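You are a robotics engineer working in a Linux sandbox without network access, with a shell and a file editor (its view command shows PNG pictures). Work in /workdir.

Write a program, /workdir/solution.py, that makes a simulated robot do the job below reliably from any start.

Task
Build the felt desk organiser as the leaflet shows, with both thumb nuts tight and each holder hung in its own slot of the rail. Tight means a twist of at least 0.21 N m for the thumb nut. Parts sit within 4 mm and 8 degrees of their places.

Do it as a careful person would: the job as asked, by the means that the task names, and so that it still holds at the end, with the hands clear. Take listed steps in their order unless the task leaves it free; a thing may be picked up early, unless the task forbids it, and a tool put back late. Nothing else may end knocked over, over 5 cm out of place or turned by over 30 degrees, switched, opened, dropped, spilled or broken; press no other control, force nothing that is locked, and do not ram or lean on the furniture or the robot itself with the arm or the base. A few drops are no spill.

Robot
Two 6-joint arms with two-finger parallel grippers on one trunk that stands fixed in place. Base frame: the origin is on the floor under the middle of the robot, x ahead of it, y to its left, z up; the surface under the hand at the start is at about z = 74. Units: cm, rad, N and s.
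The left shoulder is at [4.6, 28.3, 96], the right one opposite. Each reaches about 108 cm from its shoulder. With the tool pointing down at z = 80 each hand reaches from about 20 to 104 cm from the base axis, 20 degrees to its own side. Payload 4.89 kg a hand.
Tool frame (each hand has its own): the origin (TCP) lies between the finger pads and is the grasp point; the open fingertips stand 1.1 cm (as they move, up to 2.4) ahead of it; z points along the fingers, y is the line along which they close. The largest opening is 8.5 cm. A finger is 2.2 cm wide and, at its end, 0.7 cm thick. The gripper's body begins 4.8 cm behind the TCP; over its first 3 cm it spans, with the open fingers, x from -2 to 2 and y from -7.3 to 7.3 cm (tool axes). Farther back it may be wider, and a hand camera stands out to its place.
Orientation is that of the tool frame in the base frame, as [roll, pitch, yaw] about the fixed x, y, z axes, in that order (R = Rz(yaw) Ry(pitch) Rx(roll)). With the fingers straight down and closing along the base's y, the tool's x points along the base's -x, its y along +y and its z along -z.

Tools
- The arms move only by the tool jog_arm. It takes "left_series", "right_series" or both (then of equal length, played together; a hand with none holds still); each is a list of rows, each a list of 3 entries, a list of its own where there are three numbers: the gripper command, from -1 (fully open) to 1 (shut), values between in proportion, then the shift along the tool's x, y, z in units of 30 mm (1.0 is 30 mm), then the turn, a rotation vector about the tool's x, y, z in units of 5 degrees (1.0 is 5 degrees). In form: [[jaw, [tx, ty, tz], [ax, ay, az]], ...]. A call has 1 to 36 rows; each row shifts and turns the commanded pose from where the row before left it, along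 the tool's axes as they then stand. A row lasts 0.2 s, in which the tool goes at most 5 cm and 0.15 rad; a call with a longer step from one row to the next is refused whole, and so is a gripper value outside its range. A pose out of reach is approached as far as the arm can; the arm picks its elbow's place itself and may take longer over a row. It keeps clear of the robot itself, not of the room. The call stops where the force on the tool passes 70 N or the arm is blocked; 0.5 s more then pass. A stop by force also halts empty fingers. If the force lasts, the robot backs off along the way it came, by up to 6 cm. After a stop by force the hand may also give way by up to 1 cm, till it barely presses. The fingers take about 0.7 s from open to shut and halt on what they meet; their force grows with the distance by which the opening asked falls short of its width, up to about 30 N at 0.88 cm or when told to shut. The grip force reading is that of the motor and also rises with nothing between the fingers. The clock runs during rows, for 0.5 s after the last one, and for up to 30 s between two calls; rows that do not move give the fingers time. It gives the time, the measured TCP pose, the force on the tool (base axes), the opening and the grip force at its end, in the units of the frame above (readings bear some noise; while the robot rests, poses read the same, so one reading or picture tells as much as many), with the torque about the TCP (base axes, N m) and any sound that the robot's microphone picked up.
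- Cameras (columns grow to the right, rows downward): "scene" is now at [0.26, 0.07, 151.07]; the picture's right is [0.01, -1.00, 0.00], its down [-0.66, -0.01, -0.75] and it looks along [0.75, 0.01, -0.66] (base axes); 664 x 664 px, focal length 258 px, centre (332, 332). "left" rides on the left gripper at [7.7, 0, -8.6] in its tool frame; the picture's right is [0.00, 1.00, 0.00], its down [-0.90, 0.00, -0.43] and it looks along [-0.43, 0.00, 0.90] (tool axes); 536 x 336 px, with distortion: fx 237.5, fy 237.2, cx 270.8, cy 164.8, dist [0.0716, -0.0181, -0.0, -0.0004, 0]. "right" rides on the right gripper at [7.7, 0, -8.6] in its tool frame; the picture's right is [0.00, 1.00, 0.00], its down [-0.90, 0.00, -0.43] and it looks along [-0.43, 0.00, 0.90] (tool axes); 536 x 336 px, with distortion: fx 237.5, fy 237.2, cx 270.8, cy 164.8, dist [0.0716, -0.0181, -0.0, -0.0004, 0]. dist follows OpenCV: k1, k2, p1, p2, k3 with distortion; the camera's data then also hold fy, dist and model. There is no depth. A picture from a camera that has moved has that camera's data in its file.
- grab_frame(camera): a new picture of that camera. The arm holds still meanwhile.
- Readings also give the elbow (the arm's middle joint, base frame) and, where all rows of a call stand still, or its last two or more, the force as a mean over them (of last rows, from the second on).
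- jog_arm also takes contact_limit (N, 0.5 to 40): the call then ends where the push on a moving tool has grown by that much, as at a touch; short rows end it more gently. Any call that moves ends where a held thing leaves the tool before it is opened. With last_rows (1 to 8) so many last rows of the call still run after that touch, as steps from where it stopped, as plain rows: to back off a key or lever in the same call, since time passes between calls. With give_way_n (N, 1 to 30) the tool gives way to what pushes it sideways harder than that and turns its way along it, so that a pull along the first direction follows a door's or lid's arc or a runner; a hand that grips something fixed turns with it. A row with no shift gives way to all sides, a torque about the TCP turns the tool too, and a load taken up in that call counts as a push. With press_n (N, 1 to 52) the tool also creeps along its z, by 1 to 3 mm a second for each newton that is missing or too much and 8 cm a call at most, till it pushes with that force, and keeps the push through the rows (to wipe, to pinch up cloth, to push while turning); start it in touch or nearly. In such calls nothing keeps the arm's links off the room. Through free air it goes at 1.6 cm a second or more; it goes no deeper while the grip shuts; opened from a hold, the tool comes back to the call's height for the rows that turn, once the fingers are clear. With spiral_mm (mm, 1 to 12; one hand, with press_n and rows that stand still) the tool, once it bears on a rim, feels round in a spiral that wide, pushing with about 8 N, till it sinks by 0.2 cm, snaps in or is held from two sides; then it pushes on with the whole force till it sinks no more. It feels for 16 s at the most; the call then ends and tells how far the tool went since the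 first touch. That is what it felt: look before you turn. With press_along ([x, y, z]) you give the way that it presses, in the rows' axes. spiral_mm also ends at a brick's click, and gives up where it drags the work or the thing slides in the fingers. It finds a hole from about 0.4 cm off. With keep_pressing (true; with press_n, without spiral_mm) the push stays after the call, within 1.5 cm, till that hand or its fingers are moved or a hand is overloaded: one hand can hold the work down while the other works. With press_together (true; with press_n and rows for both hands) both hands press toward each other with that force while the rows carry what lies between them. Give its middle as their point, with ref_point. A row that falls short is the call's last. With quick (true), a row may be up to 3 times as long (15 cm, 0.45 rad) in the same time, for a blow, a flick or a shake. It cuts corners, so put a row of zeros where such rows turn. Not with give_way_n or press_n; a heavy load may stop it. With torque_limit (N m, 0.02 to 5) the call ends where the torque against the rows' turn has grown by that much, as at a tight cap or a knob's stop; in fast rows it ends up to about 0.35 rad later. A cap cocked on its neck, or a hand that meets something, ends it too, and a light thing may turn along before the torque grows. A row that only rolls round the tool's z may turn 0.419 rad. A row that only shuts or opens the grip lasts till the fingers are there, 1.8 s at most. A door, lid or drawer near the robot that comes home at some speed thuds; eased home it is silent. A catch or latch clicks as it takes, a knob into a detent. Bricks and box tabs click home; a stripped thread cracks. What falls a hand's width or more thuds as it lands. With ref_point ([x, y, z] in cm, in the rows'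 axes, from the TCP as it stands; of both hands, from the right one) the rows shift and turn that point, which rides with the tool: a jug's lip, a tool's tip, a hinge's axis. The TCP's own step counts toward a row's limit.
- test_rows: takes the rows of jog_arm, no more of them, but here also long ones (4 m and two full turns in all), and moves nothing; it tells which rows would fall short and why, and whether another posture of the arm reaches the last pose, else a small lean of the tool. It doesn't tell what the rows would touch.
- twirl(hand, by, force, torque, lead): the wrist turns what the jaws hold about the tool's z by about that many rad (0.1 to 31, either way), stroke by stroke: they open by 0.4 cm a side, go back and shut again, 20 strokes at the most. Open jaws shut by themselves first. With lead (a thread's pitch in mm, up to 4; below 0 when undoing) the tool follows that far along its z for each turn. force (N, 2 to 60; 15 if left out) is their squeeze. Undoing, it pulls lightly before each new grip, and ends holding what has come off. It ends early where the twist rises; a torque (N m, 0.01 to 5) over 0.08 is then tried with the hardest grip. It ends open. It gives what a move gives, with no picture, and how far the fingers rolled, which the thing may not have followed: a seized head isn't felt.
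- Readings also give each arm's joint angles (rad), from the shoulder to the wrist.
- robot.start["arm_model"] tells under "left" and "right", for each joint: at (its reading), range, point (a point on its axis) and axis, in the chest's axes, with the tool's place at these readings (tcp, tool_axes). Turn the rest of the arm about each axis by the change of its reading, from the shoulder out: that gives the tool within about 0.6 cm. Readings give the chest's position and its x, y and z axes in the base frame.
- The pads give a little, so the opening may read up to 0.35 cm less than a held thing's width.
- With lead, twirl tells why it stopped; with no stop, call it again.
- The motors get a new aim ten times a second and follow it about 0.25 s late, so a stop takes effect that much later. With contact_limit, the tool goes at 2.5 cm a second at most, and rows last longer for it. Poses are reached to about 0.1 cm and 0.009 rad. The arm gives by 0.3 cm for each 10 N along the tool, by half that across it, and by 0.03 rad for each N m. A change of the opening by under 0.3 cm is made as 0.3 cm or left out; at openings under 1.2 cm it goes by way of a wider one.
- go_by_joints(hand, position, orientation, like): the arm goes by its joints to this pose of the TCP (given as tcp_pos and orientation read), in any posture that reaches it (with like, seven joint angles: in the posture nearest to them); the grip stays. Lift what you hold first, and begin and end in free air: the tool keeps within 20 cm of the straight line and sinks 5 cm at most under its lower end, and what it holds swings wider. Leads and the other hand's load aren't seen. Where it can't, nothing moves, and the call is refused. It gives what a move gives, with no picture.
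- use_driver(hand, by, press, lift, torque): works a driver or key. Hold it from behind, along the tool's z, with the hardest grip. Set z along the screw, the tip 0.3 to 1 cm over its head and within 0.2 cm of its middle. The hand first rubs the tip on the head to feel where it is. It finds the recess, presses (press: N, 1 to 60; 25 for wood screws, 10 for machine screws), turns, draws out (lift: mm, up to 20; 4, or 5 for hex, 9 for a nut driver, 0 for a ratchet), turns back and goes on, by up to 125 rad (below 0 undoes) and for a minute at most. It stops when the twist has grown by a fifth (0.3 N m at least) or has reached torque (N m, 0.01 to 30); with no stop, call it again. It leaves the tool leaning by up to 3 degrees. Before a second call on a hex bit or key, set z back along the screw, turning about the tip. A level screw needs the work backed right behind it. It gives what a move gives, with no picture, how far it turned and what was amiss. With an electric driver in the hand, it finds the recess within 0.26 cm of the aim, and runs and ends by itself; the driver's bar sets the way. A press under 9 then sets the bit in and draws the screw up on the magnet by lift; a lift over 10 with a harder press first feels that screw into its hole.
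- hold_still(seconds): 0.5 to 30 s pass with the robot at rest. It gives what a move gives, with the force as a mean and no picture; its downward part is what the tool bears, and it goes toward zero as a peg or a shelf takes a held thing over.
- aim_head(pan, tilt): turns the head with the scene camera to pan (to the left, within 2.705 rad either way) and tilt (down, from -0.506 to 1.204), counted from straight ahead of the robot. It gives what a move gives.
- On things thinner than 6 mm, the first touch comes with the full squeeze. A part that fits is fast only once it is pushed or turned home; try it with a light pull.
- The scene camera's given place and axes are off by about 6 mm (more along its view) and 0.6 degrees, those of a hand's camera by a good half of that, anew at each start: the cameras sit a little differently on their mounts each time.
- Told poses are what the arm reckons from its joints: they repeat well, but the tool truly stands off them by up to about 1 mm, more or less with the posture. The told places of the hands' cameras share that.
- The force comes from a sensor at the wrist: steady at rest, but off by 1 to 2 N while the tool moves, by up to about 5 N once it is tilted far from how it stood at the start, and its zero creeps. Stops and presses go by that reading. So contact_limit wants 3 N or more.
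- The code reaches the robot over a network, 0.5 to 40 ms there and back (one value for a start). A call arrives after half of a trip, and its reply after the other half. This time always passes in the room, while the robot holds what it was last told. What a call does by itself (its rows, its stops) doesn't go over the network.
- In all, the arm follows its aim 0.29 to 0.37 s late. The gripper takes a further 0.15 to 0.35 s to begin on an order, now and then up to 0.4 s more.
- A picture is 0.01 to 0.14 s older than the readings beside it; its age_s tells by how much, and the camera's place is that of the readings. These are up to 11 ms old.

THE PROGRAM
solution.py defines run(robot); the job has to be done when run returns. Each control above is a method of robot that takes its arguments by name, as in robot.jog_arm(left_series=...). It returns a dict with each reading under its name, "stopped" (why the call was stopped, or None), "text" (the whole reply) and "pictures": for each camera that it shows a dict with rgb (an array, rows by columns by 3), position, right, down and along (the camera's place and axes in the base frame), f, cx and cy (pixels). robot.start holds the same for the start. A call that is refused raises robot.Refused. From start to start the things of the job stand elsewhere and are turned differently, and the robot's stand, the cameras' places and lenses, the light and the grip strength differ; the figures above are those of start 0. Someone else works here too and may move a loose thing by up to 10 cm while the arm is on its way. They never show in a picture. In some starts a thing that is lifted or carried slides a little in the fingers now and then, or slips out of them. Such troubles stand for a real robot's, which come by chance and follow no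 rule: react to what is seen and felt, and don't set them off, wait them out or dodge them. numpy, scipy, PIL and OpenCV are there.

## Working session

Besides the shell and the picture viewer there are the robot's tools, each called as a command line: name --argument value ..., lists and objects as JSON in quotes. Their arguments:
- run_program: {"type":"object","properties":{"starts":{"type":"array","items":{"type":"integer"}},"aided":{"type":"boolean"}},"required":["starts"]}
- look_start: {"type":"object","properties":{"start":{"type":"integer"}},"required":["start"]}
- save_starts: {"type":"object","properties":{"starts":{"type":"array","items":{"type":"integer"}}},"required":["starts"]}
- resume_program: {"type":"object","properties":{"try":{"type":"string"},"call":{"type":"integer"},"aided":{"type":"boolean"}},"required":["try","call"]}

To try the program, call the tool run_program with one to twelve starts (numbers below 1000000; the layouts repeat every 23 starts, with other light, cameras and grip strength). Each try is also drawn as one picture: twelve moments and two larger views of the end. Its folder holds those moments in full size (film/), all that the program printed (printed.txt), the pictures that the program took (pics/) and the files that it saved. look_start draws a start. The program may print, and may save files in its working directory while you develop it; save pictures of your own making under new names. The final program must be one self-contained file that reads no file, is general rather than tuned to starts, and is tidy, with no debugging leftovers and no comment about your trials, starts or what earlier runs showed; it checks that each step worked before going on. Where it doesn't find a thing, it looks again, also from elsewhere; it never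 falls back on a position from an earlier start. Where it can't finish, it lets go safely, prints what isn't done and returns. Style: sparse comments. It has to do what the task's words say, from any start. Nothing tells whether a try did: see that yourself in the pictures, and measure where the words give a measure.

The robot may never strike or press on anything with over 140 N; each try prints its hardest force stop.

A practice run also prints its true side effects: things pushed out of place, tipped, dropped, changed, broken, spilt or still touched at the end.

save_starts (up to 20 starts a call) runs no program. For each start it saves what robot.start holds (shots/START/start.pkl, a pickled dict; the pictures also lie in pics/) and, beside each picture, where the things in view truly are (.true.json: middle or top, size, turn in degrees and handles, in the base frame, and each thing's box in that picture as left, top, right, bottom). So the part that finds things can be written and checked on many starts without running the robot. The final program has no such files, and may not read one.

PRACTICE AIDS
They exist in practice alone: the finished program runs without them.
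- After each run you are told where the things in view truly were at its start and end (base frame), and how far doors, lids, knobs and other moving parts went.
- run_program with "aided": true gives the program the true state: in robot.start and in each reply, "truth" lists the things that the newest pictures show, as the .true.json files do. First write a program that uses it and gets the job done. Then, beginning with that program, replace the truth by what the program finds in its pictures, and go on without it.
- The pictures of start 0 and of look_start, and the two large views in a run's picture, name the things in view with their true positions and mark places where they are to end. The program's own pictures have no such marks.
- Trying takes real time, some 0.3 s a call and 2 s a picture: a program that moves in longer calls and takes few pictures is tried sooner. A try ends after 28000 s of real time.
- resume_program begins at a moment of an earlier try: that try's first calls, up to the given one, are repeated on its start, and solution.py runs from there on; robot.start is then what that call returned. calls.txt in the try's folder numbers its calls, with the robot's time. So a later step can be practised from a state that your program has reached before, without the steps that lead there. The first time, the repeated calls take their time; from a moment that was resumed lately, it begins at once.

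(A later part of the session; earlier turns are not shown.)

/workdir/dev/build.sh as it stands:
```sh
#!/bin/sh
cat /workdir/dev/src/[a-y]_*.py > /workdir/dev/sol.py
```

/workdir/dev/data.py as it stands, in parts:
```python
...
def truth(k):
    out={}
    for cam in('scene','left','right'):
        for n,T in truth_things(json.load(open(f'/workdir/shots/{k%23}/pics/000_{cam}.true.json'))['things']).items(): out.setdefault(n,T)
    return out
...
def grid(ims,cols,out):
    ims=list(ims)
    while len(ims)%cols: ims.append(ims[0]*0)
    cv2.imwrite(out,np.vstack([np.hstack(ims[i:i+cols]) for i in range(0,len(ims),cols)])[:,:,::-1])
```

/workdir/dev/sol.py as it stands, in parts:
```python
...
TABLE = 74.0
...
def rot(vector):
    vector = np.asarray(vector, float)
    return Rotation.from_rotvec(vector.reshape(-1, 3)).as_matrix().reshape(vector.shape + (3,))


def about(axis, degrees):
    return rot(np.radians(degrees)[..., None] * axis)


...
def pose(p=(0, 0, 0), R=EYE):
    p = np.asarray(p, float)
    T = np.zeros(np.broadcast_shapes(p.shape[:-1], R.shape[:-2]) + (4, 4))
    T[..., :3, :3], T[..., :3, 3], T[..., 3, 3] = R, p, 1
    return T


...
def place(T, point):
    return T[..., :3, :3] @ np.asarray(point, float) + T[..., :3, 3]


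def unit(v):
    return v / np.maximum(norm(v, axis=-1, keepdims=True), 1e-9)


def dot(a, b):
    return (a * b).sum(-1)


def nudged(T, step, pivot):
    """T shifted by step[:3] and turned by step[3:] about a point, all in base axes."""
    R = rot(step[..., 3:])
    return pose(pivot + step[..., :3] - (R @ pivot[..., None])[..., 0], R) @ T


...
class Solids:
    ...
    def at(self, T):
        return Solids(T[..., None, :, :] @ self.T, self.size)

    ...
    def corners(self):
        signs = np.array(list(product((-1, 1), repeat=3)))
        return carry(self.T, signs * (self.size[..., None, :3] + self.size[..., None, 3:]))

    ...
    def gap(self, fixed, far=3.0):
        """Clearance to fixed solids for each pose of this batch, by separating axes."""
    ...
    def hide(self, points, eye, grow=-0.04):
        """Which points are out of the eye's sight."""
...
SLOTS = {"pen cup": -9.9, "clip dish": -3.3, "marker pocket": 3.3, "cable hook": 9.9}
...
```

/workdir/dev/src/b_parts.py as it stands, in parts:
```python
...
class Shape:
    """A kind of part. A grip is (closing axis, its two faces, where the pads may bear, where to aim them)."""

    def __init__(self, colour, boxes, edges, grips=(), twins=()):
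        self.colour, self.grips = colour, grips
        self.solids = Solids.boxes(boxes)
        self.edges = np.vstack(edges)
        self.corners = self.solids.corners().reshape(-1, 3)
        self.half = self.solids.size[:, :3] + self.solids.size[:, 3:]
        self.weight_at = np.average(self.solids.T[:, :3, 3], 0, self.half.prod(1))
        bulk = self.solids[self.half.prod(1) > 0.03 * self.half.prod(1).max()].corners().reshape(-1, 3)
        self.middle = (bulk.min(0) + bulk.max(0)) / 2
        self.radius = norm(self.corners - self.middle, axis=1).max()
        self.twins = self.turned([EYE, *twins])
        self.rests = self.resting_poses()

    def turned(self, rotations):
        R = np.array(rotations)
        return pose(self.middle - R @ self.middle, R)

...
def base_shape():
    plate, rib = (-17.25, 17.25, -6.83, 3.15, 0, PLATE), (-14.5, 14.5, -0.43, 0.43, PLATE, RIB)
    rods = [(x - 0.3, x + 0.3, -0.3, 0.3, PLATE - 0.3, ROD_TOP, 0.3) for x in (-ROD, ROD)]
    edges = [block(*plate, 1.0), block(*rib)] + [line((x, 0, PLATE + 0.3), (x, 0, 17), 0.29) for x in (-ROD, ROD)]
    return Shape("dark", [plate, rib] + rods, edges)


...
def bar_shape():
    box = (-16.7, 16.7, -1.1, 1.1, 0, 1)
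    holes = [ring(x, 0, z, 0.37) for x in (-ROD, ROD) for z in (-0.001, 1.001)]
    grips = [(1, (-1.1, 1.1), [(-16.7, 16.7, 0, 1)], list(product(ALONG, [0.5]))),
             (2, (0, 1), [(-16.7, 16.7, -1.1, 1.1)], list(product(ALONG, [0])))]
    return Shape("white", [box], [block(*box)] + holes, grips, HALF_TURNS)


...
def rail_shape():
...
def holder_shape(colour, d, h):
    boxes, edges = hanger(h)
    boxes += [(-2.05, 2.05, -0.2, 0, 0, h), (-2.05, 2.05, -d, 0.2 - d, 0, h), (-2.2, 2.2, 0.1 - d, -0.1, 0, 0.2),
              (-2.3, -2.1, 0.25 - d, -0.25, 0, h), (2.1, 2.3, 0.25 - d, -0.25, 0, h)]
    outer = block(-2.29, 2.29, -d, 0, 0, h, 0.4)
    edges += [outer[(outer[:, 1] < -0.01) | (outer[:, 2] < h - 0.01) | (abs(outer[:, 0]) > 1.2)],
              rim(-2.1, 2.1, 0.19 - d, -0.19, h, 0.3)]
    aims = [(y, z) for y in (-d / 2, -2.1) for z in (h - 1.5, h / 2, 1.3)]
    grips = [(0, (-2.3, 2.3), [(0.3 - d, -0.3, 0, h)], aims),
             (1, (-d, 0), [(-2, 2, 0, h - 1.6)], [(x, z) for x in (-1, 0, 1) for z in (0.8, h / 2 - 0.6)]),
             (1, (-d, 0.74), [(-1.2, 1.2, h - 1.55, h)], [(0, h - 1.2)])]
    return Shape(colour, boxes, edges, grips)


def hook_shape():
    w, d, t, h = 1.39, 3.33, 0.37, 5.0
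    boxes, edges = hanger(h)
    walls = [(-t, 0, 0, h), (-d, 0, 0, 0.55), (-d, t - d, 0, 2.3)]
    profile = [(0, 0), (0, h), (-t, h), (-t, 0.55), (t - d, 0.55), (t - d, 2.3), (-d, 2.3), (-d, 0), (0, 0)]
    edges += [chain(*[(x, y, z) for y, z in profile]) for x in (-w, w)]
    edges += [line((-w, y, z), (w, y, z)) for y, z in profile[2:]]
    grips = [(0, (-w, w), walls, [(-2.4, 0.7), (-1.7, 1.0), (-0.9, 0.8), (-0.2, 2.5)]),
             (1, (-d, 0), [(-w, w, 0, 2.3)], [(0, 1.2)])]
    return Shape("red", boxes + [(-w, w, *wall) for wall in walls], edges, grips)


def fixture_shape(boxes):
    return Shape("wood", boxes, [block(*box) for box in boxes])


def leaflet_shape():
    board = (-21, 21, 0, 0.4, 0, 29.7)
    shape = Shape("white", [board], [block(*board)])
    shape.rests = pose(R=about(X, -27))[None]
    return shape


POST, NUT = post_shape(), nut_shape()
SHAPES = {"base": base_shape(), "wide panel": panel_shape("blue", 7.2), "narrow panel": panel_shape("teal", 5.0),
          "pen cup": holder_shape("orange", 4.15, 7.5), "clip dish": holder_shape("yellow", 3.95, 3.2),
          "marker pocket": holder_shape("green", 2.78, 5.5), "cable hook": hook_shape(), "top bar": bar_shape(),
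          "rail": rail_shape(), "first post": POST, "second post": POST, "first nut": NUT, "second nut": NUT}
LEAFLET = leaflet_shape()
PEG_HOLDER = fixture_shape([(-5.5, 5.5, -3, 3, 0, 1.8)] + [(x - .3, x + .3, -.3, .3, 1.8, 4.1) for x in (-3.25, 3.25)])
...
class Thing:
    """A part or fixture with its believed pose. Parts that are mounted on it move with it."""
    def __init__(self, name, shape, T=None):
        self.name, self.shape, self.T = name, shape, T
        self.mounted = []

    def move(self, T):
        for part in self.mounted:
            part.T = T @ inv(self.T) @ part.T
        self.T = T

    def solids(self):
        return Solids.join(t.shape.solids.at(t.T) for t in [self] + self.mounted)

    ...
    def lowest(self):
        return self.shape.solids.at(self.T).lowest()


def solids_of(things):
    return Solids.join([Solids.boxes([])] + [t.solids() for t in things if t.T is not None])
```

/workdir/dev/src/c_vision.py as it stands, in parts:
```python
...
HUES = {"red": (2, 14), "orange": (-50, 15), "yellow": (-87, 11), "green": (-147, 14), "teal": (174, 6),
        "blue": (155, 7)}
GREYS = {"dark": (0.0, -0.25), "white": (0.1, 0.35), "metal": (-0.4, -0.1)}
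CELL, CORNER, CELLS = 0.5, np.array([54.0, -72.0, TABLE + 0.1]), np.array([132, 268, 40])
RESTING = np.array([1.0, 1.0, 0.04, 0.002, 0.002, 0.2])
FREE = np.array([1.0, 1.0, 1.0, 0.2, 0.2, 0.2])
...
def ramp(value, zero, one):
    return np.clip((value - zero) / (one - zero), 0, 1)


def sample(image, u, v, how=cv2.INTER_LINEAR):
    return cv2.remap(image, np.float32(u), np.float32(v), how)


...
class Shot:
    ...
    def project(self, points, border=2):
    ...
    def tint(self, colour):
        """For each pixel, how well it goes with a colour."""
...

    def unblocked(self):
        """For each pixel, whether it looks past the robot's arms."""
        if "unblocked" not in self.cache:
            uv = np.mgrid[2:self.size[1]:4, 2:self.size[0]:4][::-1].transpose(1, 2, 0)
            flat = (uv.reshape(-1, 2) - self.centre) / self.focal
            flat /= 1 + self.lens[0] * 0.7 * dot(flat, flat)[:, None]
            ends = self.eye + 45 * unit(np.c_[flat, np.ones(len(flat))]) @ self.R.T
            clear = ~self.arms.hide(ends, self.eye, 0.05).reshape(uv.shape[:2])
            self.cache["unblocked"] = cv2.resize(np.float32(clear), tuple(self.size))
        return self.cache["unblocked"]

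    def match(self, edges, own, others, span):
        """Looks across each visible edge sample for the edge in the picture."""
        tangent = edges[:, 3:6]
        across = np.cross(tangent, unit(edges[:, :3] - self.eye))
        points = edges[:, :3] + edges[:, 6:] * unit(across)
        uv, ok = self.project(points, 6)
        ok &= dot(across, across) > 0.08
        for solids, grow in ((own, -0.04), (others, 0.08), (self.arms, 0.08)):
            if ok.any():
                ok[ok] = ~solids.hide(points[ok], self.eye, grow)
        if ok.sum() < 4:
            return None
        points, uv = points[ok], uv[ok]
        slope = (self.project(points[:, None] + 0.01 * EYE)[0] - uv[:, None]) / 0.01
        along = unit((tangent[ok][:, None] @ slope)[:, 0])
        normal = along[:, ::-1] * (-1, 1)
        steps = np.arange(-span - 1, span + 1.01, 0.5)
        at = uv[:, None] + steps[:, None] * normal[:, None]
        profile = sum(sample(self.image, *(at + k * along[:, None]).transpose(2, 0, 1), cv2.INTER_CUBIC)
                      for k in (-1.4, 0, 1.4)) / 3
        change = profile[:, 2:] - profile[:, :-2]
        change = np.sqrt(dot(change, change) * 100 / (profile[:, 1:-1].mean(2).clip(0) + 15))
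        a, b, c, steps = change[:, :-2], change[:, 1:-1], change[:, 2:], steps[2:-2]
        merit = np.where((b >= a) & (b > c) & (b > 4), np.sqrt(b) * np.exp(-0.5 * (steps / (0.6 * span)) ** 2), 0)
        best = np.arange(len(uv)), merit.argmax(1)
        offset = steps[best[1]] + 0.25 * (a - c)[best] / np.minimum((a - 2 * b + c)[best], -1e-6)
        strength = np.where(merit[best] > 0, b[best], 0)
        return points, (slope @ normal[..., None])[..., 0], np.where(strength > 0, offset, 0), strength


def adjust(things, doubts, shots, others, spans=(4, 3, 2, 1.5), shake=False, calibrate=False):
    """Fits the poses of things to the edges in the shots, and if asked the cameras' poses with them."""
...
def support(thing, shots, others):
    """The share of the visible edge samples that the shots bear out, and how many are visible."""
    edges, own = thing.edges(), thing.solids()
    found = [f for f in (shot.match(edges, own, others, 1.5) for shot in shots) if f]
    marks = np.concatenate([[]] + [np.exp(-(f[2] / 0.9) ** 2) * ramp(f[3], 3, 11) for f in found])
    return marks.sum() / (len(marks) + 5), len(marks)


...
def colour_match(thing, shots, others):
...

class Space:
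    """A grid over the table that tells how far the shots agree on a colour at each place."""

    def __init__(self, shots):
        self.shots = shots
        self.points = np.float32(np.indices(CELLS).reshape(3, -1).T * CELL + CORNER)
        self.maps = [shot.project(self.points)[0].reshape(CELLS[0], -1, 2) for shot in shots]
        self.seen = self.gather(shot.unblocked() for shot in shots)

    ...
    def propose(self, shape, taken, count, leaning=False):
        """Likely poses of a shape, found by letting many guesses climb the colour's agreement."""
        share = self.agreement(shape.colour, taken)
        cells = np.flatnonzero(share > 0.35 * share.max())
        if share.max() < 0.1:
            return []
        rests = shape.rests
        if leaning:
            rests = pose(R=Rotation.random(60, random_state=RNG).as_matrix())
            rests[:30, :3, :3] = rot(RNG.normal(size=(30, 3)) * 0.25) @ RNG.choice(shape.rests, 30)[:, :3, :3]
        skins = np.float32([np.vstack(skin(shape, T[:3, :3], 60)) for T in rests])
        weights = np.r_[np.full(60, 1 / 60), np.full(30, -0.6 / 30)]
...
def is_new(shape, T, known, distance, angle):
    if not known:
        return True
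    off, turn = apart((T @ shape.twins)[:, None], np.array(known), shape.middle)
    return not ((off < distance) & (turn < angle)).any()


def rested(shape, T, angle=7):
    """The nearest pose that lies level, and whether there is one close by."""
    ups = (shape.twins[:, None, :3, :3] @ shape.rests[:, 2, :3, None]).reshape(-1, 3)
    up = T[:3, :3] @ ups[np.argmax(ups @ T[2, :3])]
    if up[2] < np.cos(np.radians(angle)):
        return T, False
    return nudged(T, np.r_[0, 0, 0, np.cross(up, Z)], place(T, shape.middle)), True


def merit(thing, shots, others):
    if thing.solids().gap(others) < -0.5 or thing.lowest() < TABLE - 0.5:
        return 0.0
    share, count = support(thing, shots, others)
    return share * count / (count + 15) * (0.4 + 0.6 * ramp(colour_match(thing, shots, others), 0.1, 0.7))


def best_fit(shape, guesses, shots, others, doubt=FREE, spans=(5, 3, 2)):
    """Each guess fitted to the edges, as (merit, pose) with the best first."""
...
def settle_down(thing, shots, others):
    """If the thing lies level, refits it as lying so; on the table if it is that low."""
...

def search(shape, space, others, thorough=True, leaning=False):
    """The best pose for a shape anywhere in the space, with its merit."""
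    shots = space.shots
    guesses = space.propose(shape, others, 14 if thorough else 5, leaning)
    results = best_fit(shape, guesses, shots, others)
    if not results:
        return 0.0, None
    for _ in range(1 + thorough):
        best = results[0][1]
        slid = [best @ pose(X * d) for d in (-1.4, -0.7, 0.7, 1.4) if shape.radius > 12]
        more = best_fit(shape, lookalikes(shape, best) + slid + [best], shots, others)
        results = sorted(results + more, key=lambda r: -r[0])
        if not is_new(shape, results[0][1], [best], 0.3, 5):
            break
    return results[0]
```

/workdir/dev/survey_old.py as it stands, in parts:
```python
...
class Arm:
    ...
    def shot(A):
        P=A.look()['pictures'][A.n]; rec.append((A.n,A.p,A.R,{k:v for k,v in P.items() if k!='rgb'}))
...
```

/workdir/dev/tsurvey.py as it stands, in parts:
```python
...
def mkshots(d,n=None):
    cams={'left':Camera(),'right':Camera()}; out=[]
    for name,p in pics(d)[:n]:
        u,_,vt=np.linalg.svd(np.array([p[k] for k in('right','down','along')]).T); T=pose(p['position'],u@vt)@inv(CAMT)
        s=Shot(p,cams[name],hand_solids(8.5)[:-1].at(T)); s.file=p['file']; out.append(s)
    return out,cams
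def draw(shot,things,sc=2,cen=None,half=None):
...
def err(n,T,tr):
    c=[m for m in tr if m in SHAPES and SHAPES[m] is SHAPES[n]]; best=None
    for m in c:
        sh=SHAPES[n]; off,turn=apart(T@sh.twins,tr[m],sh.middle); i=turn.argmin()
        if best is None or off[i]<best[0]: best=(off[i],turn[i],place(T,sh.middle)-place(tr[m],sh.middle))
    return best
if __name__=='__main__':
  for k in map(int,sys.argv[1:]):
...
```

View /workdir/view/b.png

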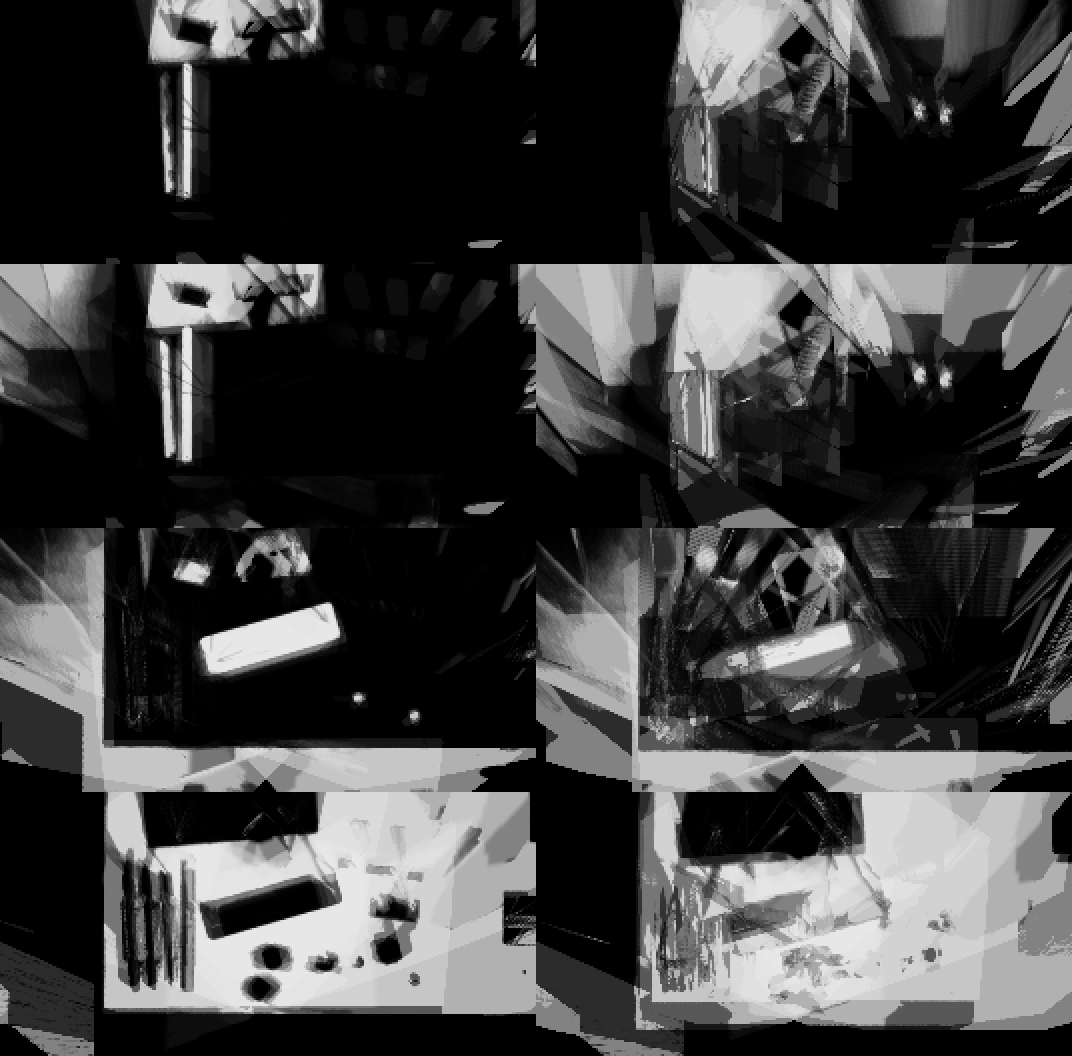

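```bash
cd /workdir/dev && python - <<'EOF'
s=open('src/c_vision.py').read()
a=s.index('    def unblocked(self):'); b=s.index('    def match(self')
s=s[:a]+'''    def rays(self):
        uv = np.mgrid[1.5:self.size[1]:4, 1.5:self.size[0]:4][::-1].transpose(1, 2, 0)
        flat = (uv - self.centre) / self.focal
        flat /= 1 + self.lens[0] * 0.7 * dot(flat, flat)[..., None]
        return unit(np.dstack([flat, np.ones(flat.shape[:2])])) @ self.R.T

    def unblocked(self):
        """For each pixel, whether it looks past the robot's arms."""
        if "unblocked" not in self.cache:
            rays = self.rays()
            clear = ~self.arms.hide(self.eye + 45 * rays.reshape(-1, 3), self.eye, 0.05)
            self.cache["unblocked"] = cv2.resize(np.float32(clear).reshape(rays.shape[:2]), tuple(self.size))
        return self.cache["unblocked"]

    def unexplained(self, table, known):
        """For each pixel, whether it looks at the table's top rather than past it or at a known solid."""
        rays = self.rays()
        cell = (self.eye + rays * (TABLE - self.eye[2]) / np.minimum(rays[..., 2:], -0.01) - CORNER) / CELL
        mask = cv2.resize(sample(np.float32(table), cell[..., 1], cell[..., 0]), tuple(self.size))
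        for uv in self.project(known.corners())[0]:
            cv2.fillConvexPoly(mask, cv2.convexHull(np.int32(uv.round().clip(-9999, 9999))), 0.0)
        return mask

'''+s[b:]
a=s.index('    def __init__(self, shots):\n        self.shots = shots'); b=s.index('        cells = np.flatnonzero(share > 0.35 * share.max())')
s=s[:a]+'''    def __init__(self, shots, table=None):
        self.shots = shots
        self.points = np.float32(np.indices(CELLS).reshape(3, -1).T * CELL + CORNER)
        self.maps = [shot.project(self.points)[0].reshape(CELLS[0], -1, 2) for shot in shots]
        self.seen = self.gather(shot.unblocked() for shot in shots) + 0.4
        self.table = self.table_top() if table is None else table

    def gather(self, images):
        return sum(cv2.remap(image, uv, None, cv2.INTER_LINEAR) for image, uv in zip(images, self.maps)).ravel()

    def ground(self, colour):
        return (self.gather(s.tint(colour) * s.unblocked() for s in self.shots) / self.seen).reshape(CELLS)[..., 0]

    def table_top(self):
        wood = cv2.morphologyEx(np.uint8(self.ground("wood") > 0.6), cv2.MORPH_OPEN, np.ones((3, 3)))
        _, labels, stats, _ = cv2.connectedComponentsWithStats(wood)
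        wood = np.uint8(labels == 1 + stats[1:, cv2.CC_STAT_AREA].argmax())
        box = cv2.boxPoints(cv2.minAreaRect(cv2.findNonZero(wood)))
        return cv2.fillConvexPoly(0 * wood, np.int32(box.round()), 1)

    def leaflet(self):
        """The leaflet's pose, from the long line where its foot meets the table."""
        white, found = np.ascontiguousarray(self.ground("white")), []
        x, y = np.mgrid[-50:51, -50:51] * CELL
        for yaw in np.radians(np.arange(-36, 37, 2)):
            behind, along = x * np.cos(yaw) + y * np.sin(yaw), abs(y * np.cos(yaw) - x * np.sin(yaw))
            kernel = 2.0 * ((behind > 0) & (behind < 4) & (along < 21)) - ((abs(behind) < 4) & (along < 24))
            response = cv2.filter2D(white, -1, np.float32(kernel), borderType=cv2.BORDER_REPLICATE)
            found.append((response.max(), yaw, np.unravel_index(response.argmax(), white.shape)))
        response, yaw, cell = max(found)
        foot = np.r_[CORNER[:2] + CELL * np.array(cell), TABLE]
        return pose(foot, rot((yaw - np.pi / 2) * Z) @ about(X, -27)) if response > 200 else None

    def agreement(self, colour, things):
        alike = solids_of(t for t in things if t.shape is LEAFLET or colour in GREYS and t.shape.colour in GREYS)
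        share = self.gather(s.tint(colour) * s.unblocked() * (0.5 + 0.5 * s.unexplained(self.table, alike))
                            for s in self.shots) / self.seen
        cells, taken = np.flatnonzero(share > 0.2), solids_of(things)
        for T, size in zip(taken.T, taken.size):
            inside = (abs((self.points[cells] - T[:3, 3]) @ T[:3, :3]) < size[:3] + size[3]).all(1)
            share[cells[inside]] = 0.2
        return (share.reshape(CELLS) ** 2 * self.table[..., None]).ravel()

    def propose(self, shape, things, count, leaning=False):
        """Likely poses of a shape, found by letting many guesses climb the colour's agreement."""
        share = self.agreement(shape.colour, things)
'''+s[b:]
s=s.replace('''def search(shape, space, others, thorough=True, leaning=False):
    """The best pose for a shape anywhere in the space, with its merit."""
    shots = space.shots
    guesses = space.propose(shape, others, 14 if thorough else 5, leaning)
    results = best_fit(shape, guesses, shots, others)''','''def search(shape, space, things, leaning=False):
    """The best pose for a shape anywhere in the space, among other things, with its merit."""
    shots, others = space.shots, solids_of(things)
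    results = best_fit(shape, space.propose(shape, things, 14, leaning), shots, others)''').replace("for _ in range(1 + thorough):","for _ in range(3):")
open('src/c_vision.py','w').write(s)
s=open('src/b_parts.py').read()
a=s.index('def leaflet_shape'); b=s.index('POST, NUT =')
s=s[:a]+s[b:]
s=s.replace('''def fixture_shape(boxes):
    return Shape("wood", boxes,''','''def fixture_shape(boxes, colour="wood"):
    return Shape(colour, boxes,''').replace('LEAFLET = leaflet_shape()','LEAFLET = fixture_shape([(-21.5, 21.5, -0.3, 9, 0, 30)], "white")')
s=s.replace('''"pen cup": holder_shape("orange", 4.15, 7.5), "clip dish": holder_shape("yellow", 3.95, 3.2),
          "marker pocket": holder_shape("green", 2.78, 5.5), "cable hook": hook_shape(), "top bar": bar_shape(),
          "rail": rail_shape(), "first post": POST, "second post": POST, "first nut": NUT, "second nut": NUT}''','''"top bar": bar_shape(), "rail": rail_shape(), "first post": POST, "second post": POST,
          "pen cup": holder_shape("orange", 4.15, 7.5), "clip dish": holder_shape("yellow", 3.95, 3.2),
          "marker pocket": holder_shape("green", 2.78, 5.5), "cable hook": hook_shape(),
          "first nut": NUT, "second nut": NUT}''')
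open('src/b_parts.py','w').write(s)
s=open('tsurvey.py').read()
s=s[:s.index("if __name__")]+'''def survey(shots,cams,tr,k):
    t0=time.time(); sp=Space(shots); lf=sp.leaflet(); things=[Thing('leaflet',LEAFLET,lf)]
    print('start',k,'leaflet',lf[:2,3].round(1),np.degrees(np.arctan2(lf[1,0],lf[0,0])).round(),'table x',CORNER[0]+CELL*np.nonzero(sp.table.any(1))[0][0],'y',CORNER[1]+CELL*np.nonzero(sp.table.any(0))[0][[0,-1]])
    ms={}
    def cal():
        for th in things[1:]: settle_down(th,shots,solids_of([x for x in things if x is not th]))
        adjust(things[1:],[RESTING+[0,0,.3*(x.lowest()>74.3),0,0,0] for x in things[1:]],shots,solids_of(things[:1]),(5,4,3,2,2),calibrate=True,shake=True)
    for i,(n,sh) in enumerate(SHAPES.items()):
        ms[n],T=search(sh,sp,things); things.append(Thing(n,sh,T))
        if i==3: cal()
    cal(); out=''
    for th in things[1:]:
        e=err(th.name,th.T,tr); out+=f'{th.name.split()[-1]} {ms[th.name]:.2f} ({e[0]:.2f},{e[1]:.0f}){"!!!" if e[0]>.3 or e[1]>(9 if th.shape is NUT else 3) else ""}; '
    print('  ',out,round(time.time()-t0),'s')
    return things
if __name__=='__main__':
  for k in map(int,sys.argv[1:]):
    shots,cams=mkshots(f'/workdir/runs/007_start{k}',8)
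    things=survey(shots,cams,truth(k),k)
    grid([draw(s,things,1.4) for s in shots[:6]],2,'/workdir/view/a.png')
'''
open('tsurvey.py','w').write(s)
EOF
./build.sh; export OMP_NUM_THREADS=1 OPENBLAS_NUM_THREADS=1; (python tsurvey.py 1 3 5 7 10 > /tmp/o1 2>&1 & python tsurvey.py 11 12 17 18 21 > /tmp/o2 2>&1; wait); cat /tmp/o1 /tmp/o2
```

```text
start 1 leaflet [108.   3.] -86.0 table x 65.0 y [-72.   35.5]
   base 0.48 (0.26,0); panel 0.67 (0.68,1)!!!; panel 0.71 (0.62,1)!!!; bar 0.47 (6.09,65)!!!; rail 0.00 (5.65,111)!!!; post 0.64 (0.16,2); post 0.67 (0.15,1); cup 0.63 (0.24,1); dish 0.63 (0.26,0); pocket 0.60 (0.23,0); hook 0.69 (0.26,0); nut 0.70 (0.18,1); nut 0.75 (0.19,0);  21 s
start 3 leaflet [102. -72.] -92.0 table x 60.5 y [-72.   40.5]
   base 0.48 (0.13,0); panel 0.73 (0.23,0); panel 0.77 (0.17,0); bar 0.67 (0.27,3)!!!; rail 0.72 (0.58,14)!!!; post 0.45 (20.45,105)!!!; post 0.46 (41.55,158)!!!; cup 0.68 (0.20,1); dish 0.69 (0.15,0); pocket 0.63 (0.08,0); hook 0.76 (0.08,0); nut 0.73 (0.08,1); nut 0.49 (35.47,24)!!!;  23 s
start 5 leaflet [108. -19.] -94.0 table x 60.0 y [-72.  31.]
   base 0.41 (0.14,0); panel 0.44 (0.58,4)!!!; panel 0.52 (0.40,3)!!!; bar 0.58 (0.19,1); rail 0.64 (0.16,0); post 0.76 (0.18,1); post 0.75 (0.16,1); cup 0.67 (0.24,0); dish 0.65 (0.17,0); pocket 0.65 (0.14,1); hook 0.75 (0.17,1); nut 0.73 (0.17,6); nut 0.71 (0.14,0);  20 s
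start 7 leaflet [106. -15.] -88.0 table x 60.0 y [-72.   40.5]
   base 0.59 (0.09,0); panel 0.61 (0.31,0)!!!; panel 0.67 (0.22,0); bar 0.62 (0.25,0); rail 0.63 (0.08,15)!!!; post 0.63 (0.11,1); post 0.61 (0.09,1); cup 0.66 (0.11,0); dish 0.63 (0.36,3)!!!; pocket 0.57 (0.10,1); hook 0.71 (0.14,1); nut 0.73 (0.13,7); nut 0.67 (0.11,3);  20 s
start 10 leaflet [110.5  -8. ] -96.0 table x 64.5 y [-72.  36.]
   base 0.55 (0.16,1); panel 0.66 (0.36,0)!!!; panel 0.65 (0.36,2)!!!; bar 0.49 (1.40,6)!!!; rail 0.64 (0.26,6)!!!; post 0.70 (0.23,1); post 0.68 (0.20,2); cup 0.64 (0.18,0); dish 0.62 (0.17,1); pocket 0.61 (0.18,1); hook 0.66 (0.20,1); nut 0.66 (0.24,1); nut 0.72 (0.21,4);  21 s
start 11 leaflet [113.    0.5] -84.0 table x 65.0 y [-72.  40.]
   base 0.58 (0.20,1); panel 0.56 (0.24,1); panel 0.63 (0.23,1); bar 0.61 (0.25,1); rail 0.72 (0.22,11)!!!; post 0.79 (0.27,0); post 0.80 (0.24,0); cup 0.70 (0.19,1); dish 0.69 (0.18,0); pocket 0.70 (0.17,0); hook 0.71 (0.23,1); nut 0.81 (0.13,5); nut 0.80 (0.08,7);  22 s
start 12 leaflet [103.5 -72. ] -88.0 table x 60.5 y [-72.   50.5]
   base 0.48 (0.15,0); panel 0.67 (0.23,2); panel 0.73 (0.21,2); bar 0.49 (0.15,9)!!!; rail 0.61 (0.26,4)!!!; post 0.46 (34.68,152)!!!; post 0.41 (53.29,98)!!!; cup 0.55 (0.08,0); dish 0.61 (0.35,178)!!!; pocket 0.52 (0.04,1); hook 0.66 (0.07,0); nut 0.50 (34.72,51)!!!; nut 0.49 (19.42,16)!!!;  21 s
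start 17 leaflet [106.   -1.5] -88.0 table x 60.0 y [-72.   30.5]
   base 0.56 (0.09,0); panel 0.56 (0.13,0); panel 0.56 (0.13,2); bar 0.58 (0.10,3)!!!; rail 0.62 (0.48,23)!!!; post 0.73 (0.18,0); post 0.71 (0.26,0); cup 0.64 (0.11,0); dish 0.66 (0.12,0); pocket 0.66 (0.09,2); hook 0.77 (0.08,0); nut 0.73 (0.22,2); nut 0.75 (0.19,6);  21 s
start 18 leaflet [104.5  -9. ] -92.0 table x 60.5 y [-72.  31.]
   base 0.63 (0.07,0); panel 0.63 (0.29,1); panel 0.65 (0.19,0); bar 0.63 (0.18,0); rail 0.62 (0.75,33)!!!; post 0.78 (0.12,0); post 0.74 (0.11,0); cup 0.71 (0.15,0); dish 0.68 (0.16,1); pocket 0.67 (0.12,0); hook 0.75 (0.17,0); nut 0.79 (0.13,6); nut 0.80 (0.15,1);  22 s
start 21 leaflet [107.5  -2. ] -92.0 table x 60.5 y [-72.   35.5]
   base 0.53 (0.08,0); panel 0.67 (0.15,0); panel 0.66 (0.11,2); bar 0.43 (5.02,19)!!!; rail 0.63 (0.61,180)!!!; post 0.66 (0.21,1); post 0.74 (0.23,1); cup 0.63 (0.17,1); dish 0.51 (0.18,1); pocket 0.52 (0.12,0); hook 0.74 (0.20,0); nut 0.65 (0.11,4); nut 0.64 (0.06,3);  21 s
```

```bash
cd /workdir/dev && python - <<'EOF'
s=open('src/c_vision.py').read()
a=s.index('    def leaflet(self):'); b=s.index('    def agreement(')
s=s[:a]+'''    def leaflets(self):
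        """The poses of the leaflets, each from the long line where its foot meets the table."""
        white, found = np.ascontiguousarray(self.ground("white")), []
        x, y = np.mgrid[-50:51, -50:51] * CELL
        yaws, responses = np.radians(np.arange(-36, 37, 2)), []
        for yaw in yaws:
            behind, along = x * np.cos(yaw) + y * np.sin(yaw), abs(y * np.cos(yaw) - x * np.sin(yaw))
            kernel = 2.0 * ((behind > 0) & (behind < 4) & (along < 21)) - ((abs(behind) < 4) & (along < 24))
            responses.append(cv2.filter2D(white, -1, np.float32(kernel), borderType=cv2.BORDER_REPLICATE))
        responses = np.array(responses)
        while responses.max() > 250:
            turn, *cell = np.unravel_index(responses.argmax(), responses.shape)
            foot = np.r_[CORNER[:2] + CELL * np.array(cell), TABLE]
            found.append(pose(foot, rot((yaws[turn] - np.pi / 2) * Z) @ about(X, -27)))
            responses[..., max(0, cell[1] - 76):cell[1] + 76] = 0
        return found

'''+s[b:]
a=s.index('def rested(')
s=s[:a]+'''def levelled(shape, T):
    """The nearest pose in which the shape lies level, and how many degrees that is away."""
    ups = (shape.twins[:, None, :3, :3] @ shape.rests[:, 2, :3, None]).reshape(-1, 3)
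    up = T[:3, :3] @ ups[np.argmax(ups @ T[2, :3])]
    angle = np.arccos(min(up[2], 1))
    return nudged(T, np.r_[0, 0, 0, unit(np.cross(up, Z)) * angle], place(T, shape.middle)), np.degrees(angle)


def at_height(shape, T, height):
    return pose((TABLE + height - shape.solids.at(T).lowest()) * Z) @ T


def doubt_of(thing):
    """How freely a fit may move the thing: if it lies level it stays level, and on the table it stays there."""
    if levelled(thing.shape, thing.T)[1] > 0.7:
        return FREE
    return RESTING + [0, 0, 0.5 * (thing.lowest() > TABLE + 0.25), 0, 0, 0]


def merit(thing, shots, others):
    if thing.solids().gap(others) < -0.5 or thing.lowest() < TABLE - 0.5:
        return 0.0
    share, count = support(thing, shots, others)
    return share * count / (count + 15) * (0.4 + 0.6 * ramp(colour_match(thing, shots, others), 0.1, 0.7))


def best_fit(shape, guesses, shots, others, doubt=None, spans=(5, 3, 2)):
    """Each guess fitted to the edges, as (merit, pose) with the best first."""
    results = []
    for T in guesses:
        trial = Thing("", shape, T)
        adjust([trial], [doubt_of(trial) if doubt is None else doubt], shots, others, spans)
        results.append((merit(trial, shots, others), trial.T))
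    return sorted(results, key=lambda r: -r[0])


def lookalikes(shape, T):
    """The poses that fill nearly the same space as T."""
    extent = np.ptp(shape.corners, axis=0)
    turns = [R for R in Rotation.create_group("O").as_matrix().round()
             if abs(abs(R) @ extent - extent).max() < 1.45]
    found = [T]
    for other in T @ shape.turned(turns):
        if is_new(shape, other, found, 9, 20):
            found.append(other)
    return found + [T @ pose(X * d) for d in (-1.4, -0.7, 0.7, 1.4) if shape.radius > 12]


def polish(shape, guesses, shots, others, leaning=False):
    """The best of the guesses and of its lookalikes, with its merit."""
    results = best_fit(shape, guesses, shots, others, FREE if leaning else None)
    for _ in range(3):
        best = results[0][1]
        guesses = lookalikes(shape, best)
        if not leaning:
            height = shape.solids.at(best).lowest() - TABLE
            level = [T for T, angle in (levelled(shape, T) for T in guesses) if angle < 30]
            guesses = [at_height(shape, T, h) for T in level for h in ((0, height) if height > 0.25 else (0,))]
            guesses += [pose(d * Z) @ best for d in (-0.5, 0.5, 1) if height + d > 0.3]
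        results = sorted(results + best_fit(shape, guesses, shots, others, FREE if leaning else None),
                         key=lambda r: -r[0])
        if not is_new(shape, results[0][1], [best], 0.25, 5):
            break
    on_table = [r for r in results if shape.solids.at(r[1]).lowest() < TABLE + 0.25 and r[0] > 0.95 * results[0][0]]
    return (on_table or results)[0]


def search(shape, space, things, leaning=False):
    """The best pose for a shape anywhere in the space, among other things, with its merit."""
    guesses = space.propose(shape, things, 14, leaning)
    return polish(shape, guesses, space.shots, solids_of(things), leaning) if guesses else (0.0, None)
'''
open('src/c_vision.py','w').write(s)
s=open('tsurvey.py').read()
a=s.index('def survey('); b=s.index("if __name__")
s=s[:a]+'''def survey(shots,cams,tr,k):
    t0=time.time(); sp=Space(shots); fixed=[Thing('leaflet',LEAFLET,lf) for lf in sp.leaflets()]
    ms={}; P={}
    def cal():
        th=list(P.values()); adjust(th,[doubt_of(x) for x in th],shots,solids_of(fixed),(5,4,3,2,2),calibrate=True,shake=True)
    first=['base','wide panel','narrow panel',*SLOTS]
    for n in first:
        ms[n],T=search(SHAPES[n],sp,fixed+list(P.values())); P[n]=Thing(n,SHAPES[n],T)
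    cal()
    for n in first:
        ms[n],P[n].T=polish(SHAPES[n],[P[n].T],shots,solids_of(fixed+[x for x in P.values() if x is not P[n]]))
    cal()
    for n in SHAPES:
        if n not in P: ms[n],T=search(SHAPES[n],sp,fixed+list(P.values())); P[n]=Thing(n,SHAPES[n],T)
    cal(); out=''; E=[]
    for th in P.values():
        e=err(th.name,th.T,tr); E.append(e[2]); out+=f'{th.name.split()[-1]} {ms[th.name]:.2f}'+(f' !!!{e[2].round(2)},{e[1]:.0f}' if e[0]>.3 or e[1]>(9 if th.shape is NUT else 3) else "")+'; '
    print('start',k,[(*f.T[:2,3].round().tolist(),round(np.degrees(np.arctan2(f.T[1,0],f.T[0,0])))) for f in fixed],'mean err',np.median(E,0).round(2),round(time.time()-t0),'s\\n  ',out)
    return fixed+list(P.values())
'''+s[b:]
open('tsurvey.py','w').write(s)
EOF
./build.sh; export OMP_NUM_THREADS=1 OPENBLAS_NUM_THREADS=1; (python tsurvey.py 1 3 5 7 10 > /tmp/o1 2>&1 & python tsurvey.py 11 12 17 18 21 > /tmp/o2 2>&1; wait); cat /tmp/o1 /tmp/o2
```

```text
start 1 [(108.0, 3.0, -86)] mean err [ 0.05  0.01 -0.24] 32 s
   base 0.74; panel 0.73 !!![ 0.08  0.04 -0.34],1; panel 0.73; cup 0.63 !!![0.69 0.01 0.09],180; dish 0.63; pocket 0.61; hook 0.70; bar 0.74; rail 0.60; post 0.73; post 0.69; nut 0.73; nut 0.77 !!![ 0.05 -0.08 -0.31],7; 
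start 3 [(102.0, -72.0, -92)] mean err [-0.02  0.16 -0.04] 33 s
   base 0.77; panel 0.81; panel 0.82; cup 0.68; dish 0.69; pocket 0.62; hook 0.77; bar 0.77; rail 0.65 !!![0.28 0.12 0.2 ],1; post 0.49 !!![11.54 10.95 -6.81],120; post 0.40 !!![20.57 35.26 -8.37],165; nut 0.75; nut 0.72; 
start 5 [(108.0, -19.0, -94)] mean err [ 0.03 -0.17 -0.05] 28 s
   base 0.75; panel 0.75 !!![ 0.05  0.04 -0.56],0; panel 0.71 !!![ 0.03 -0.03 -0.55],0; cup 0.68; dish 0.63; pocket 0.65; hook 0.75; bar 0.73 !!![ 0.08 -0.08 -0.29],0; rail 0.63; post 0.74; post 0.74; nut 0.73; nut 0.71; 
start 7 [(106.0, -15.0, -88), (102.0, -72.0, -92)] mean err [-0.04  0.06 -0.16] 28 s
   base 0.75; panel 0.77 !!![ 0.06  0.24 -0.28],0; panel 0.78; cup 0.69; dish 0.61 !!![-0.19  0.34 -0.14],3; pocket 0.60; hook 0.67; bar 0.71 !!![-0.    0.26 -0.15],0; rail 0.63; post 0.67; post 0.65; nut 0.72 !!![-0.06 -0.05 -0.3 ],3; nut 0.74; 
start 10 [] mean err [-0.08  0.01 -0.17] 30 s
   base 0.76; panel 0.82; panel 0.74; cup 0.69; dish 0.67; pocket 0.68; hook 0.74; bar 0.68; rail 0.67; post 0.79; post 0.74; nut 0.52 !!![23.95 21.3   2.35],90; nut 0.74; 
start 11 [(113.0, 0.0, -84)] mean err [-0.07  0.06  0.12] 34 s
   base 0.79; panel 0.85; panel 0.81; cup 0.72; dish 0.72; pocket 0.74; hook 0.80; bar 0.78; rail 0.77; post 0.83; post 0.83; nut 0.82; nut 0.83; 
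start 12 [(104.0, -72.0, -88), (64.0, 16.0, -88)] mean err [-0.   -0.06 -0.  ] 31 s
   base 0.71; panel 0.67; panel 0.76; cup 0.18 !!![3.484e+01 1.270e+01 3.000e-02],180; dish 0.29 !!![ -8.7  -95.72   0.69],90; pocket 0.23 !!![36.8  18.46 -0.47],176; hook 0.70; bar 0.28 !!![ 5.171e+01 -3.340e+00  1.000e-02],8; rail 0.56 !!![ 21.46 -19.95  -1.2 ],114; post 0.31 !!![38.42 47.41 -6.82],175; post 0.33 !!![38.11 43.39 -7.62],90; nut 0.42 !!![-13.23 -49.06   0.09],3; nut 0.26 !!![-1.049e+01 -4.913e+01  2.000e-02],1; 
start 17 [] mean err [-0.05  0.02 -0.02] 33 s
   base 0.78; panel 0.80; panel 0.78; cup 0.67; dish 0.68; pocket 0.65; hook 0.77; bar 0.80; rail 0.65; post 0.74; post 0.72; nut 0.50 !!![ 5.63 29.83  2.46],90; nut 0.42 !!![36.11 35.16  0.34],90; 
start 18 [] mean err [ 0.   -0.03 -0.17] 30 s
   base 0.79; panel 0.80; panel 0.77; cup 0.73; dish 0.69; pocket 0.68; hook 0.76; bar 0.84; rail 0.66 !!![ 17.84 -33.97  -1.2 ],121; post 0.46 !!![ 8.67 40.67 -8.33],148; post 0.47 !!![-6.4  51.13 -7.4 ],144; nut 0.78; nut 0.47 !!![31.84 -5.48  1.89],5; 
start 21 [] mean err [-0.04 -0.01  0.09] 32 s
   base 0.71; panel 0.74; panel 0.72; cup 0.64; dish 0.58; pocket 0.61; hook 0.80; bar 0.74; rail 0.59 !!![-0.12  0.09  0.28],0; post 0.76; post 0.44 !!![-0.65 -0.1   0.61],180; nut 0.43 !!![29.58 18.    0.57],90; nut 0.75; 
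```

```bash
cd /workdir/dev && python - <<'EOF'
s=open('src/c_vision.py').read()
s=s.replace('white, found = np.ascontiguousarray(self.ground("white")), []','white, found = cv2.morphologyEx(self.ground("metal"), cv2.MORPH_CLOSE, np.ones((3, 3))), []')
s=s.replace('''        responses = np.array(responses)
        while responses.max() > 250:''','''        responses = np.array(responses) * self.table * (CORNER[0] + CELL * np.arange(CELLS[0]) > 90)[:, None]
        while responses.max() > 250:
            print(responses.max())''')
s=s.replace("RESTING = np.array([1.0, 1.0, 0.04, 0.002, 0.002, 0.2])","RESTING = np.array([1.0, 1.0, 0.001, 1e-4, 1e-4, 0.2])")
s=s.replace('''def doubt_of(thing):
    """How freely a fit may move the thing: if it lies level it stays level, and on the table it stays there."""
    if levelled(thing.shape, thing.T)[1] > 0.7:
        return FREE
    return RESTING + [0, 0, 0.5 * (thing.lowest() > TABLE + 0.25), 0, 0, 0]
''','''def doubt_of(thing):
    """How freely a fit may move the thing: if it lies level it stays level, and on the table it stays there."""
    T, angle = levelled(thing.shape, thing.T)
    if angle > 0.7:
        return FREE
    raised = thing.lowest() > TABLE + 0.25
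    thing.move(T if raised else at_height(thing.shape, T, 0))
    return RESTING + [0, 0, 0.5 * raised, 0, 0, 0]
''')
open('src/c_vision.py','w').write(s)
EOF
./build.sh; export OMP_NUM_THREADS=1 OPENBLAS_NUM_THREADS=1; (python tsurvey.py 1 3 5 7 10 > /tmp/o1 2>&1 & python tsurvey.py 11 12 17 18 21 > /tmp/o2 2>&1; wait); cat /tmp/o1 /tmp/o2
```

```text
361.81244
start 1 [(108.0, 4.0, -86)] mean err [ 0.03  0.01 -0.  ] 37 s
   base 0.74; panel 0.71; panel 0.72; cup 0.64 !!![0.69 0.01 0.32],180; dish 0.63; pocket 0.60; hook 0.69; bar 0.75; rail 0.60; post 0.68; post 0.73; nut 0.73; nut 0.76; 
315.54553
313.6364
start 3 [(108.0, -10.0, -94), (102.0, -72.0, -92)] mean err [-0.03  0.07 -0.  ] 39 s
   base 0.76; panel 0.80; panel 0.81; cup 0.69; dish 0.69; pocket 0.63; hook 0.77; bar 0.77; rail 0.64 !!![0.39 0.06 0.  ],0; post 0.61; post 0.64; nut 0.76; nut 0.72; 
342.11063
start 5 [(108.0, -18.0, -92)] mean err [ 0.02 -0.1  -0.  ] 30 s
   base 0.74; panel 0.58; panel 0.64; cup 0.67; dish 0.58 !!![ 0.22  0.17 -0.  ],180; pocket 0.65; hook 0.76; bar 0.72; rail 0.57; post 0.74; post 0.74; nut 0.72; nut 0.71; 
397.6153
301.77118
start 7 [(106.0, -15.0, -86), (102.0, -72.0, -92)] mean err [-0.04  0.06 -0.  ] 28 s
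   base 0.74; panel 0.76; panel 0.77; cup 0.68; dish 0.61 !!![-0.19  0.32 -0.  ],3; pocket 0.60; hook 0.67; bar 0.71; rail 0.63; post 0.67; post 0.65; nut 0.74; nut 0.72; 
349.10104
250.25629
start 10 [(110.0, -8.0, -94), (107.0, -72.0, -92)] mean err [-0.08  0.01 -0.  ] 30 s
   base 0.76; panel 0.82; panel 0.73; cup 0.68; dish 0.67; pocket 0.68; hook 0.74; bar 0.68; rail 0.67; post 0.78; post 0.74; nut 0.79; nut 0.74; 
446.6823
297.17532
start 11 [(112.0, 1.0, -84), (108.0, -72.0, -92)] mean err [-0.07  0.07  0.  ] 36 s
   base 0.78; panel 0.82; panel 0.77; cup 0.73; dish 0.72; pocket 0.74; hook 0.81; bar 0.77; rail 0.76; post 0.83; post 0.83; nut 0.83; nut 0.83; 
416.36423
393.8242
start 12 [(105.0, 24.0, -98), (103.0, -72.0, -92)] mean err [-0.03  0.01 -0.  ] 31 s
   base 0.70; panel 0.62; panel 0.70; cup 0.58; dish 0.56 !!![ 0.24  0.36 -0.  ],180; pocket 0.55; hook 0.68; bar 0.61; rail 0.64; post 0.61; post 0.62; nut 0.30 !!![-13.25 -49.25  -0.  ],6; nut 0.25 !!![ -8.18 -49.19  -0.  ],0; 
369.22174
start 17 [(106.0, -2.0, -88)] mean err [-0.09 -0.01 -0.  ] 31 s
   base 0.77; panel 0.80; panel 0.78; cup 0.67; dish 0.67; pocket 0.66; hook 0.77; bar 0.80; rail 0.66; post 0.74; post 0.72; nut 0.73; nut 0.74; 
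340.8374
start 18 [(104.0, -9.0, -92)] mean err [-0.03 -0.02 -0.  ] 33 s
   base 0.79; panel 0.80; panel 0.76; cup 0.73; dish 0.69; pocket 0.68; hook 0.75; bar 0.84; rail 0.69; post 0.74; post 0.46 !!![ 0.82  0.11 -0.86],134; nut 0.78; nut 0.81; 
376.64017
252.40472
start 21 [(108.0, -1.0, -92), (102.0, -72.0, -92)] mean err [-0.04 -0.   -0.  ] 32 s
   base 0.71; panel 0.74; panel 0.71; cup 0.56 !!![0.65 0.17 0.  ],179; dish 0.58; pocket 0.61; hook 0.80; bar 0.74; rail 0.59; post 0.74; post 0.71; nut 0.75; nut 0.74; 
```

```bash
cd /workdir/dev && python - <<'EOF'
s=open('src/c_vision.py').read()
s=s.replace("            print(responses.max())\n","").replace("responses.max() > 250","responses.max() > 220")
s=s.replace('''class Space:''','''def colour_covered(thing, shots):
    """How much of the colour around the thing lies within its outline."""
    inside, total = 0.0, 1.0
    for shot in shots:
        uv, ok = shot.project(thing.solids().corners())
        if ok.any():
            low = np.maximum(uv.min((0, 1)) - 7, 0).astype(int)
            high = np.minimum(uv.max((0, 1)) + 8, shot.size).astype(int)
            tint = shot.tint(thing.shape.colour)[low[1]:high[1], low[0]:high[0]] > 0.7
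            outline = np.zeros(tint.shape, np.uint8)
            for corners in np.int32(((uv - low) * 16).clip(-99999, 99999)):
                cv2.fillConvexPoly(outline, cv2.convexHull(corners), 1, shift=4)
            inside, total = inside + (tint * outline).sum(), total + tint.sum()
    return inside / total


class Space:''')
s=s.replace('''    return share * count / (count + 15) * (0.4 + 0.6 * ramp(colour_match(thing, shots, others), 0.1, 0.7))
''','''    value = share * count / (count + 15) * (0.4 + 0.6 * ramp(colour_match(thing, shots, others), 0.1, 0.7))
    if thing.shape.colour in HUES:
        value *= 0.5 + 0.5 * colour_covered(thing, shots) ** 4
    return value
''')
open('src/c_vision.py','w').write(s)
s=open('src/b_parts.py').read()
s=s.replace("def __init__(self, colour, boxes, edges, grips=(), twins=()):","def __init__(self, colour, boxes, edges, grips=(), twins=(), middle=None):")
s=s.replace('''        bulk = self.solids[self.half.prod(1) > 0.03 * self.half.prod(1).max()].corners().reshape(-1, 3)
        self.middle = (bulk.min(0) + bulk.max(0)) / 2
''','''        self.middle = (self.corners.min(0) + self.corners.max(0)) / 2 if middle is None else np.array(middle)
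''')
s=s.replace('[plate, rib] + rods, edges)','[plate, rib] + rods, edges, middle=(0, -1.84, 0.4))')
s=s.replace('return Shape(colour, boxes, edges, grips)','return Shape(colour, boxes, edges, grips, middle=(0, -d / 2, h / 2))')
s=s.replace('for wall in walls], edges, grips)','for wall in walls], edges, grips, middle=(0, -d / 2, h / 2))')
open('src/b_parts.py','w').write(s)
EOF
./build.sh; export OMP_NUM_THREADS=1 OPENBLAS_NUM_THREADS=1; (python tsurvey.py 1 5 21 > /tmp/o1 2>&1 & python tsurvey.py 7 12 > /tmp/o2 2>&1; wait); cat /tmp/o1 /tmp/o2; python tsurvey.py 12 >/dev/null
```

```text
start 1 [(108.0, 4.0, -86), (108.0, -72.0, -92)] mean err [ 0.03 -0.05 -0.  ] 37 s
   base 0.74; panel 0.65; panel 0.72; cup 0.64; dish 0.62; pocket 0.60; hook 0.70; bar 0.75; rail 0.60; post 0.68; post 0.73; nut 0.73; nut 0.78; 
start 5 [(108.0, -18.0, -92)] mean err [ 0.02 -0.1  -0.  ] 33 s
   base 0.73; panel 0.44; panel 0.62; cup 0.66; dish 0.58; pocket 0.64; hook 0.76; bar 0.71; rail 0.57; post 0.74; post 0.74; nut 0.72; nut 0.71; 
start 21 [(108.0, -1.0, -92), (102.0, -72.0, -92)] mean err [-0.05 -0.09 -0.  ] 30 s
   base 0.71; panel 0.65; panel 0.70; cup 0.63; dish 0.58; pocket 0.61; hook 0.79; bar 0.75; rail 0.59; post 0.66; post 0.76; nut 0.74; nut 0.74; 
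start 7 [(106.0, -15.0, -86), (102.0, -72.0, -92)] mean err [-0.04  0.06 -0.  ] 32 s
   base 0.74; panel 0.72; panel 0.74; cup 0.68; dish 0.60 !!![-0.22  0.33 -0.  ],4; pocket 0.59; hook 0.67; bar 0.71; rail 0.62; post 0.67; post 0.65; nut 0.71; nut 0.74; 
start 12 [(105.0, 24.0, -98), (103.0, -72.0, -92)] mean err [-0.03  0.02 -0.  ] 29 s
   base 0.70; panel 0.62; panel 0.67; cup 0.57; dish 0.53; pocket 0.55; hook 0.68; bar 0.61; rail 0.64; post 0.56; post 0.65; nut 0.41 !!![-13.27 -49.24  -0.  ],7; nut 0.25 !!![ -8.2  -49.19  -0.  ],2; 
```

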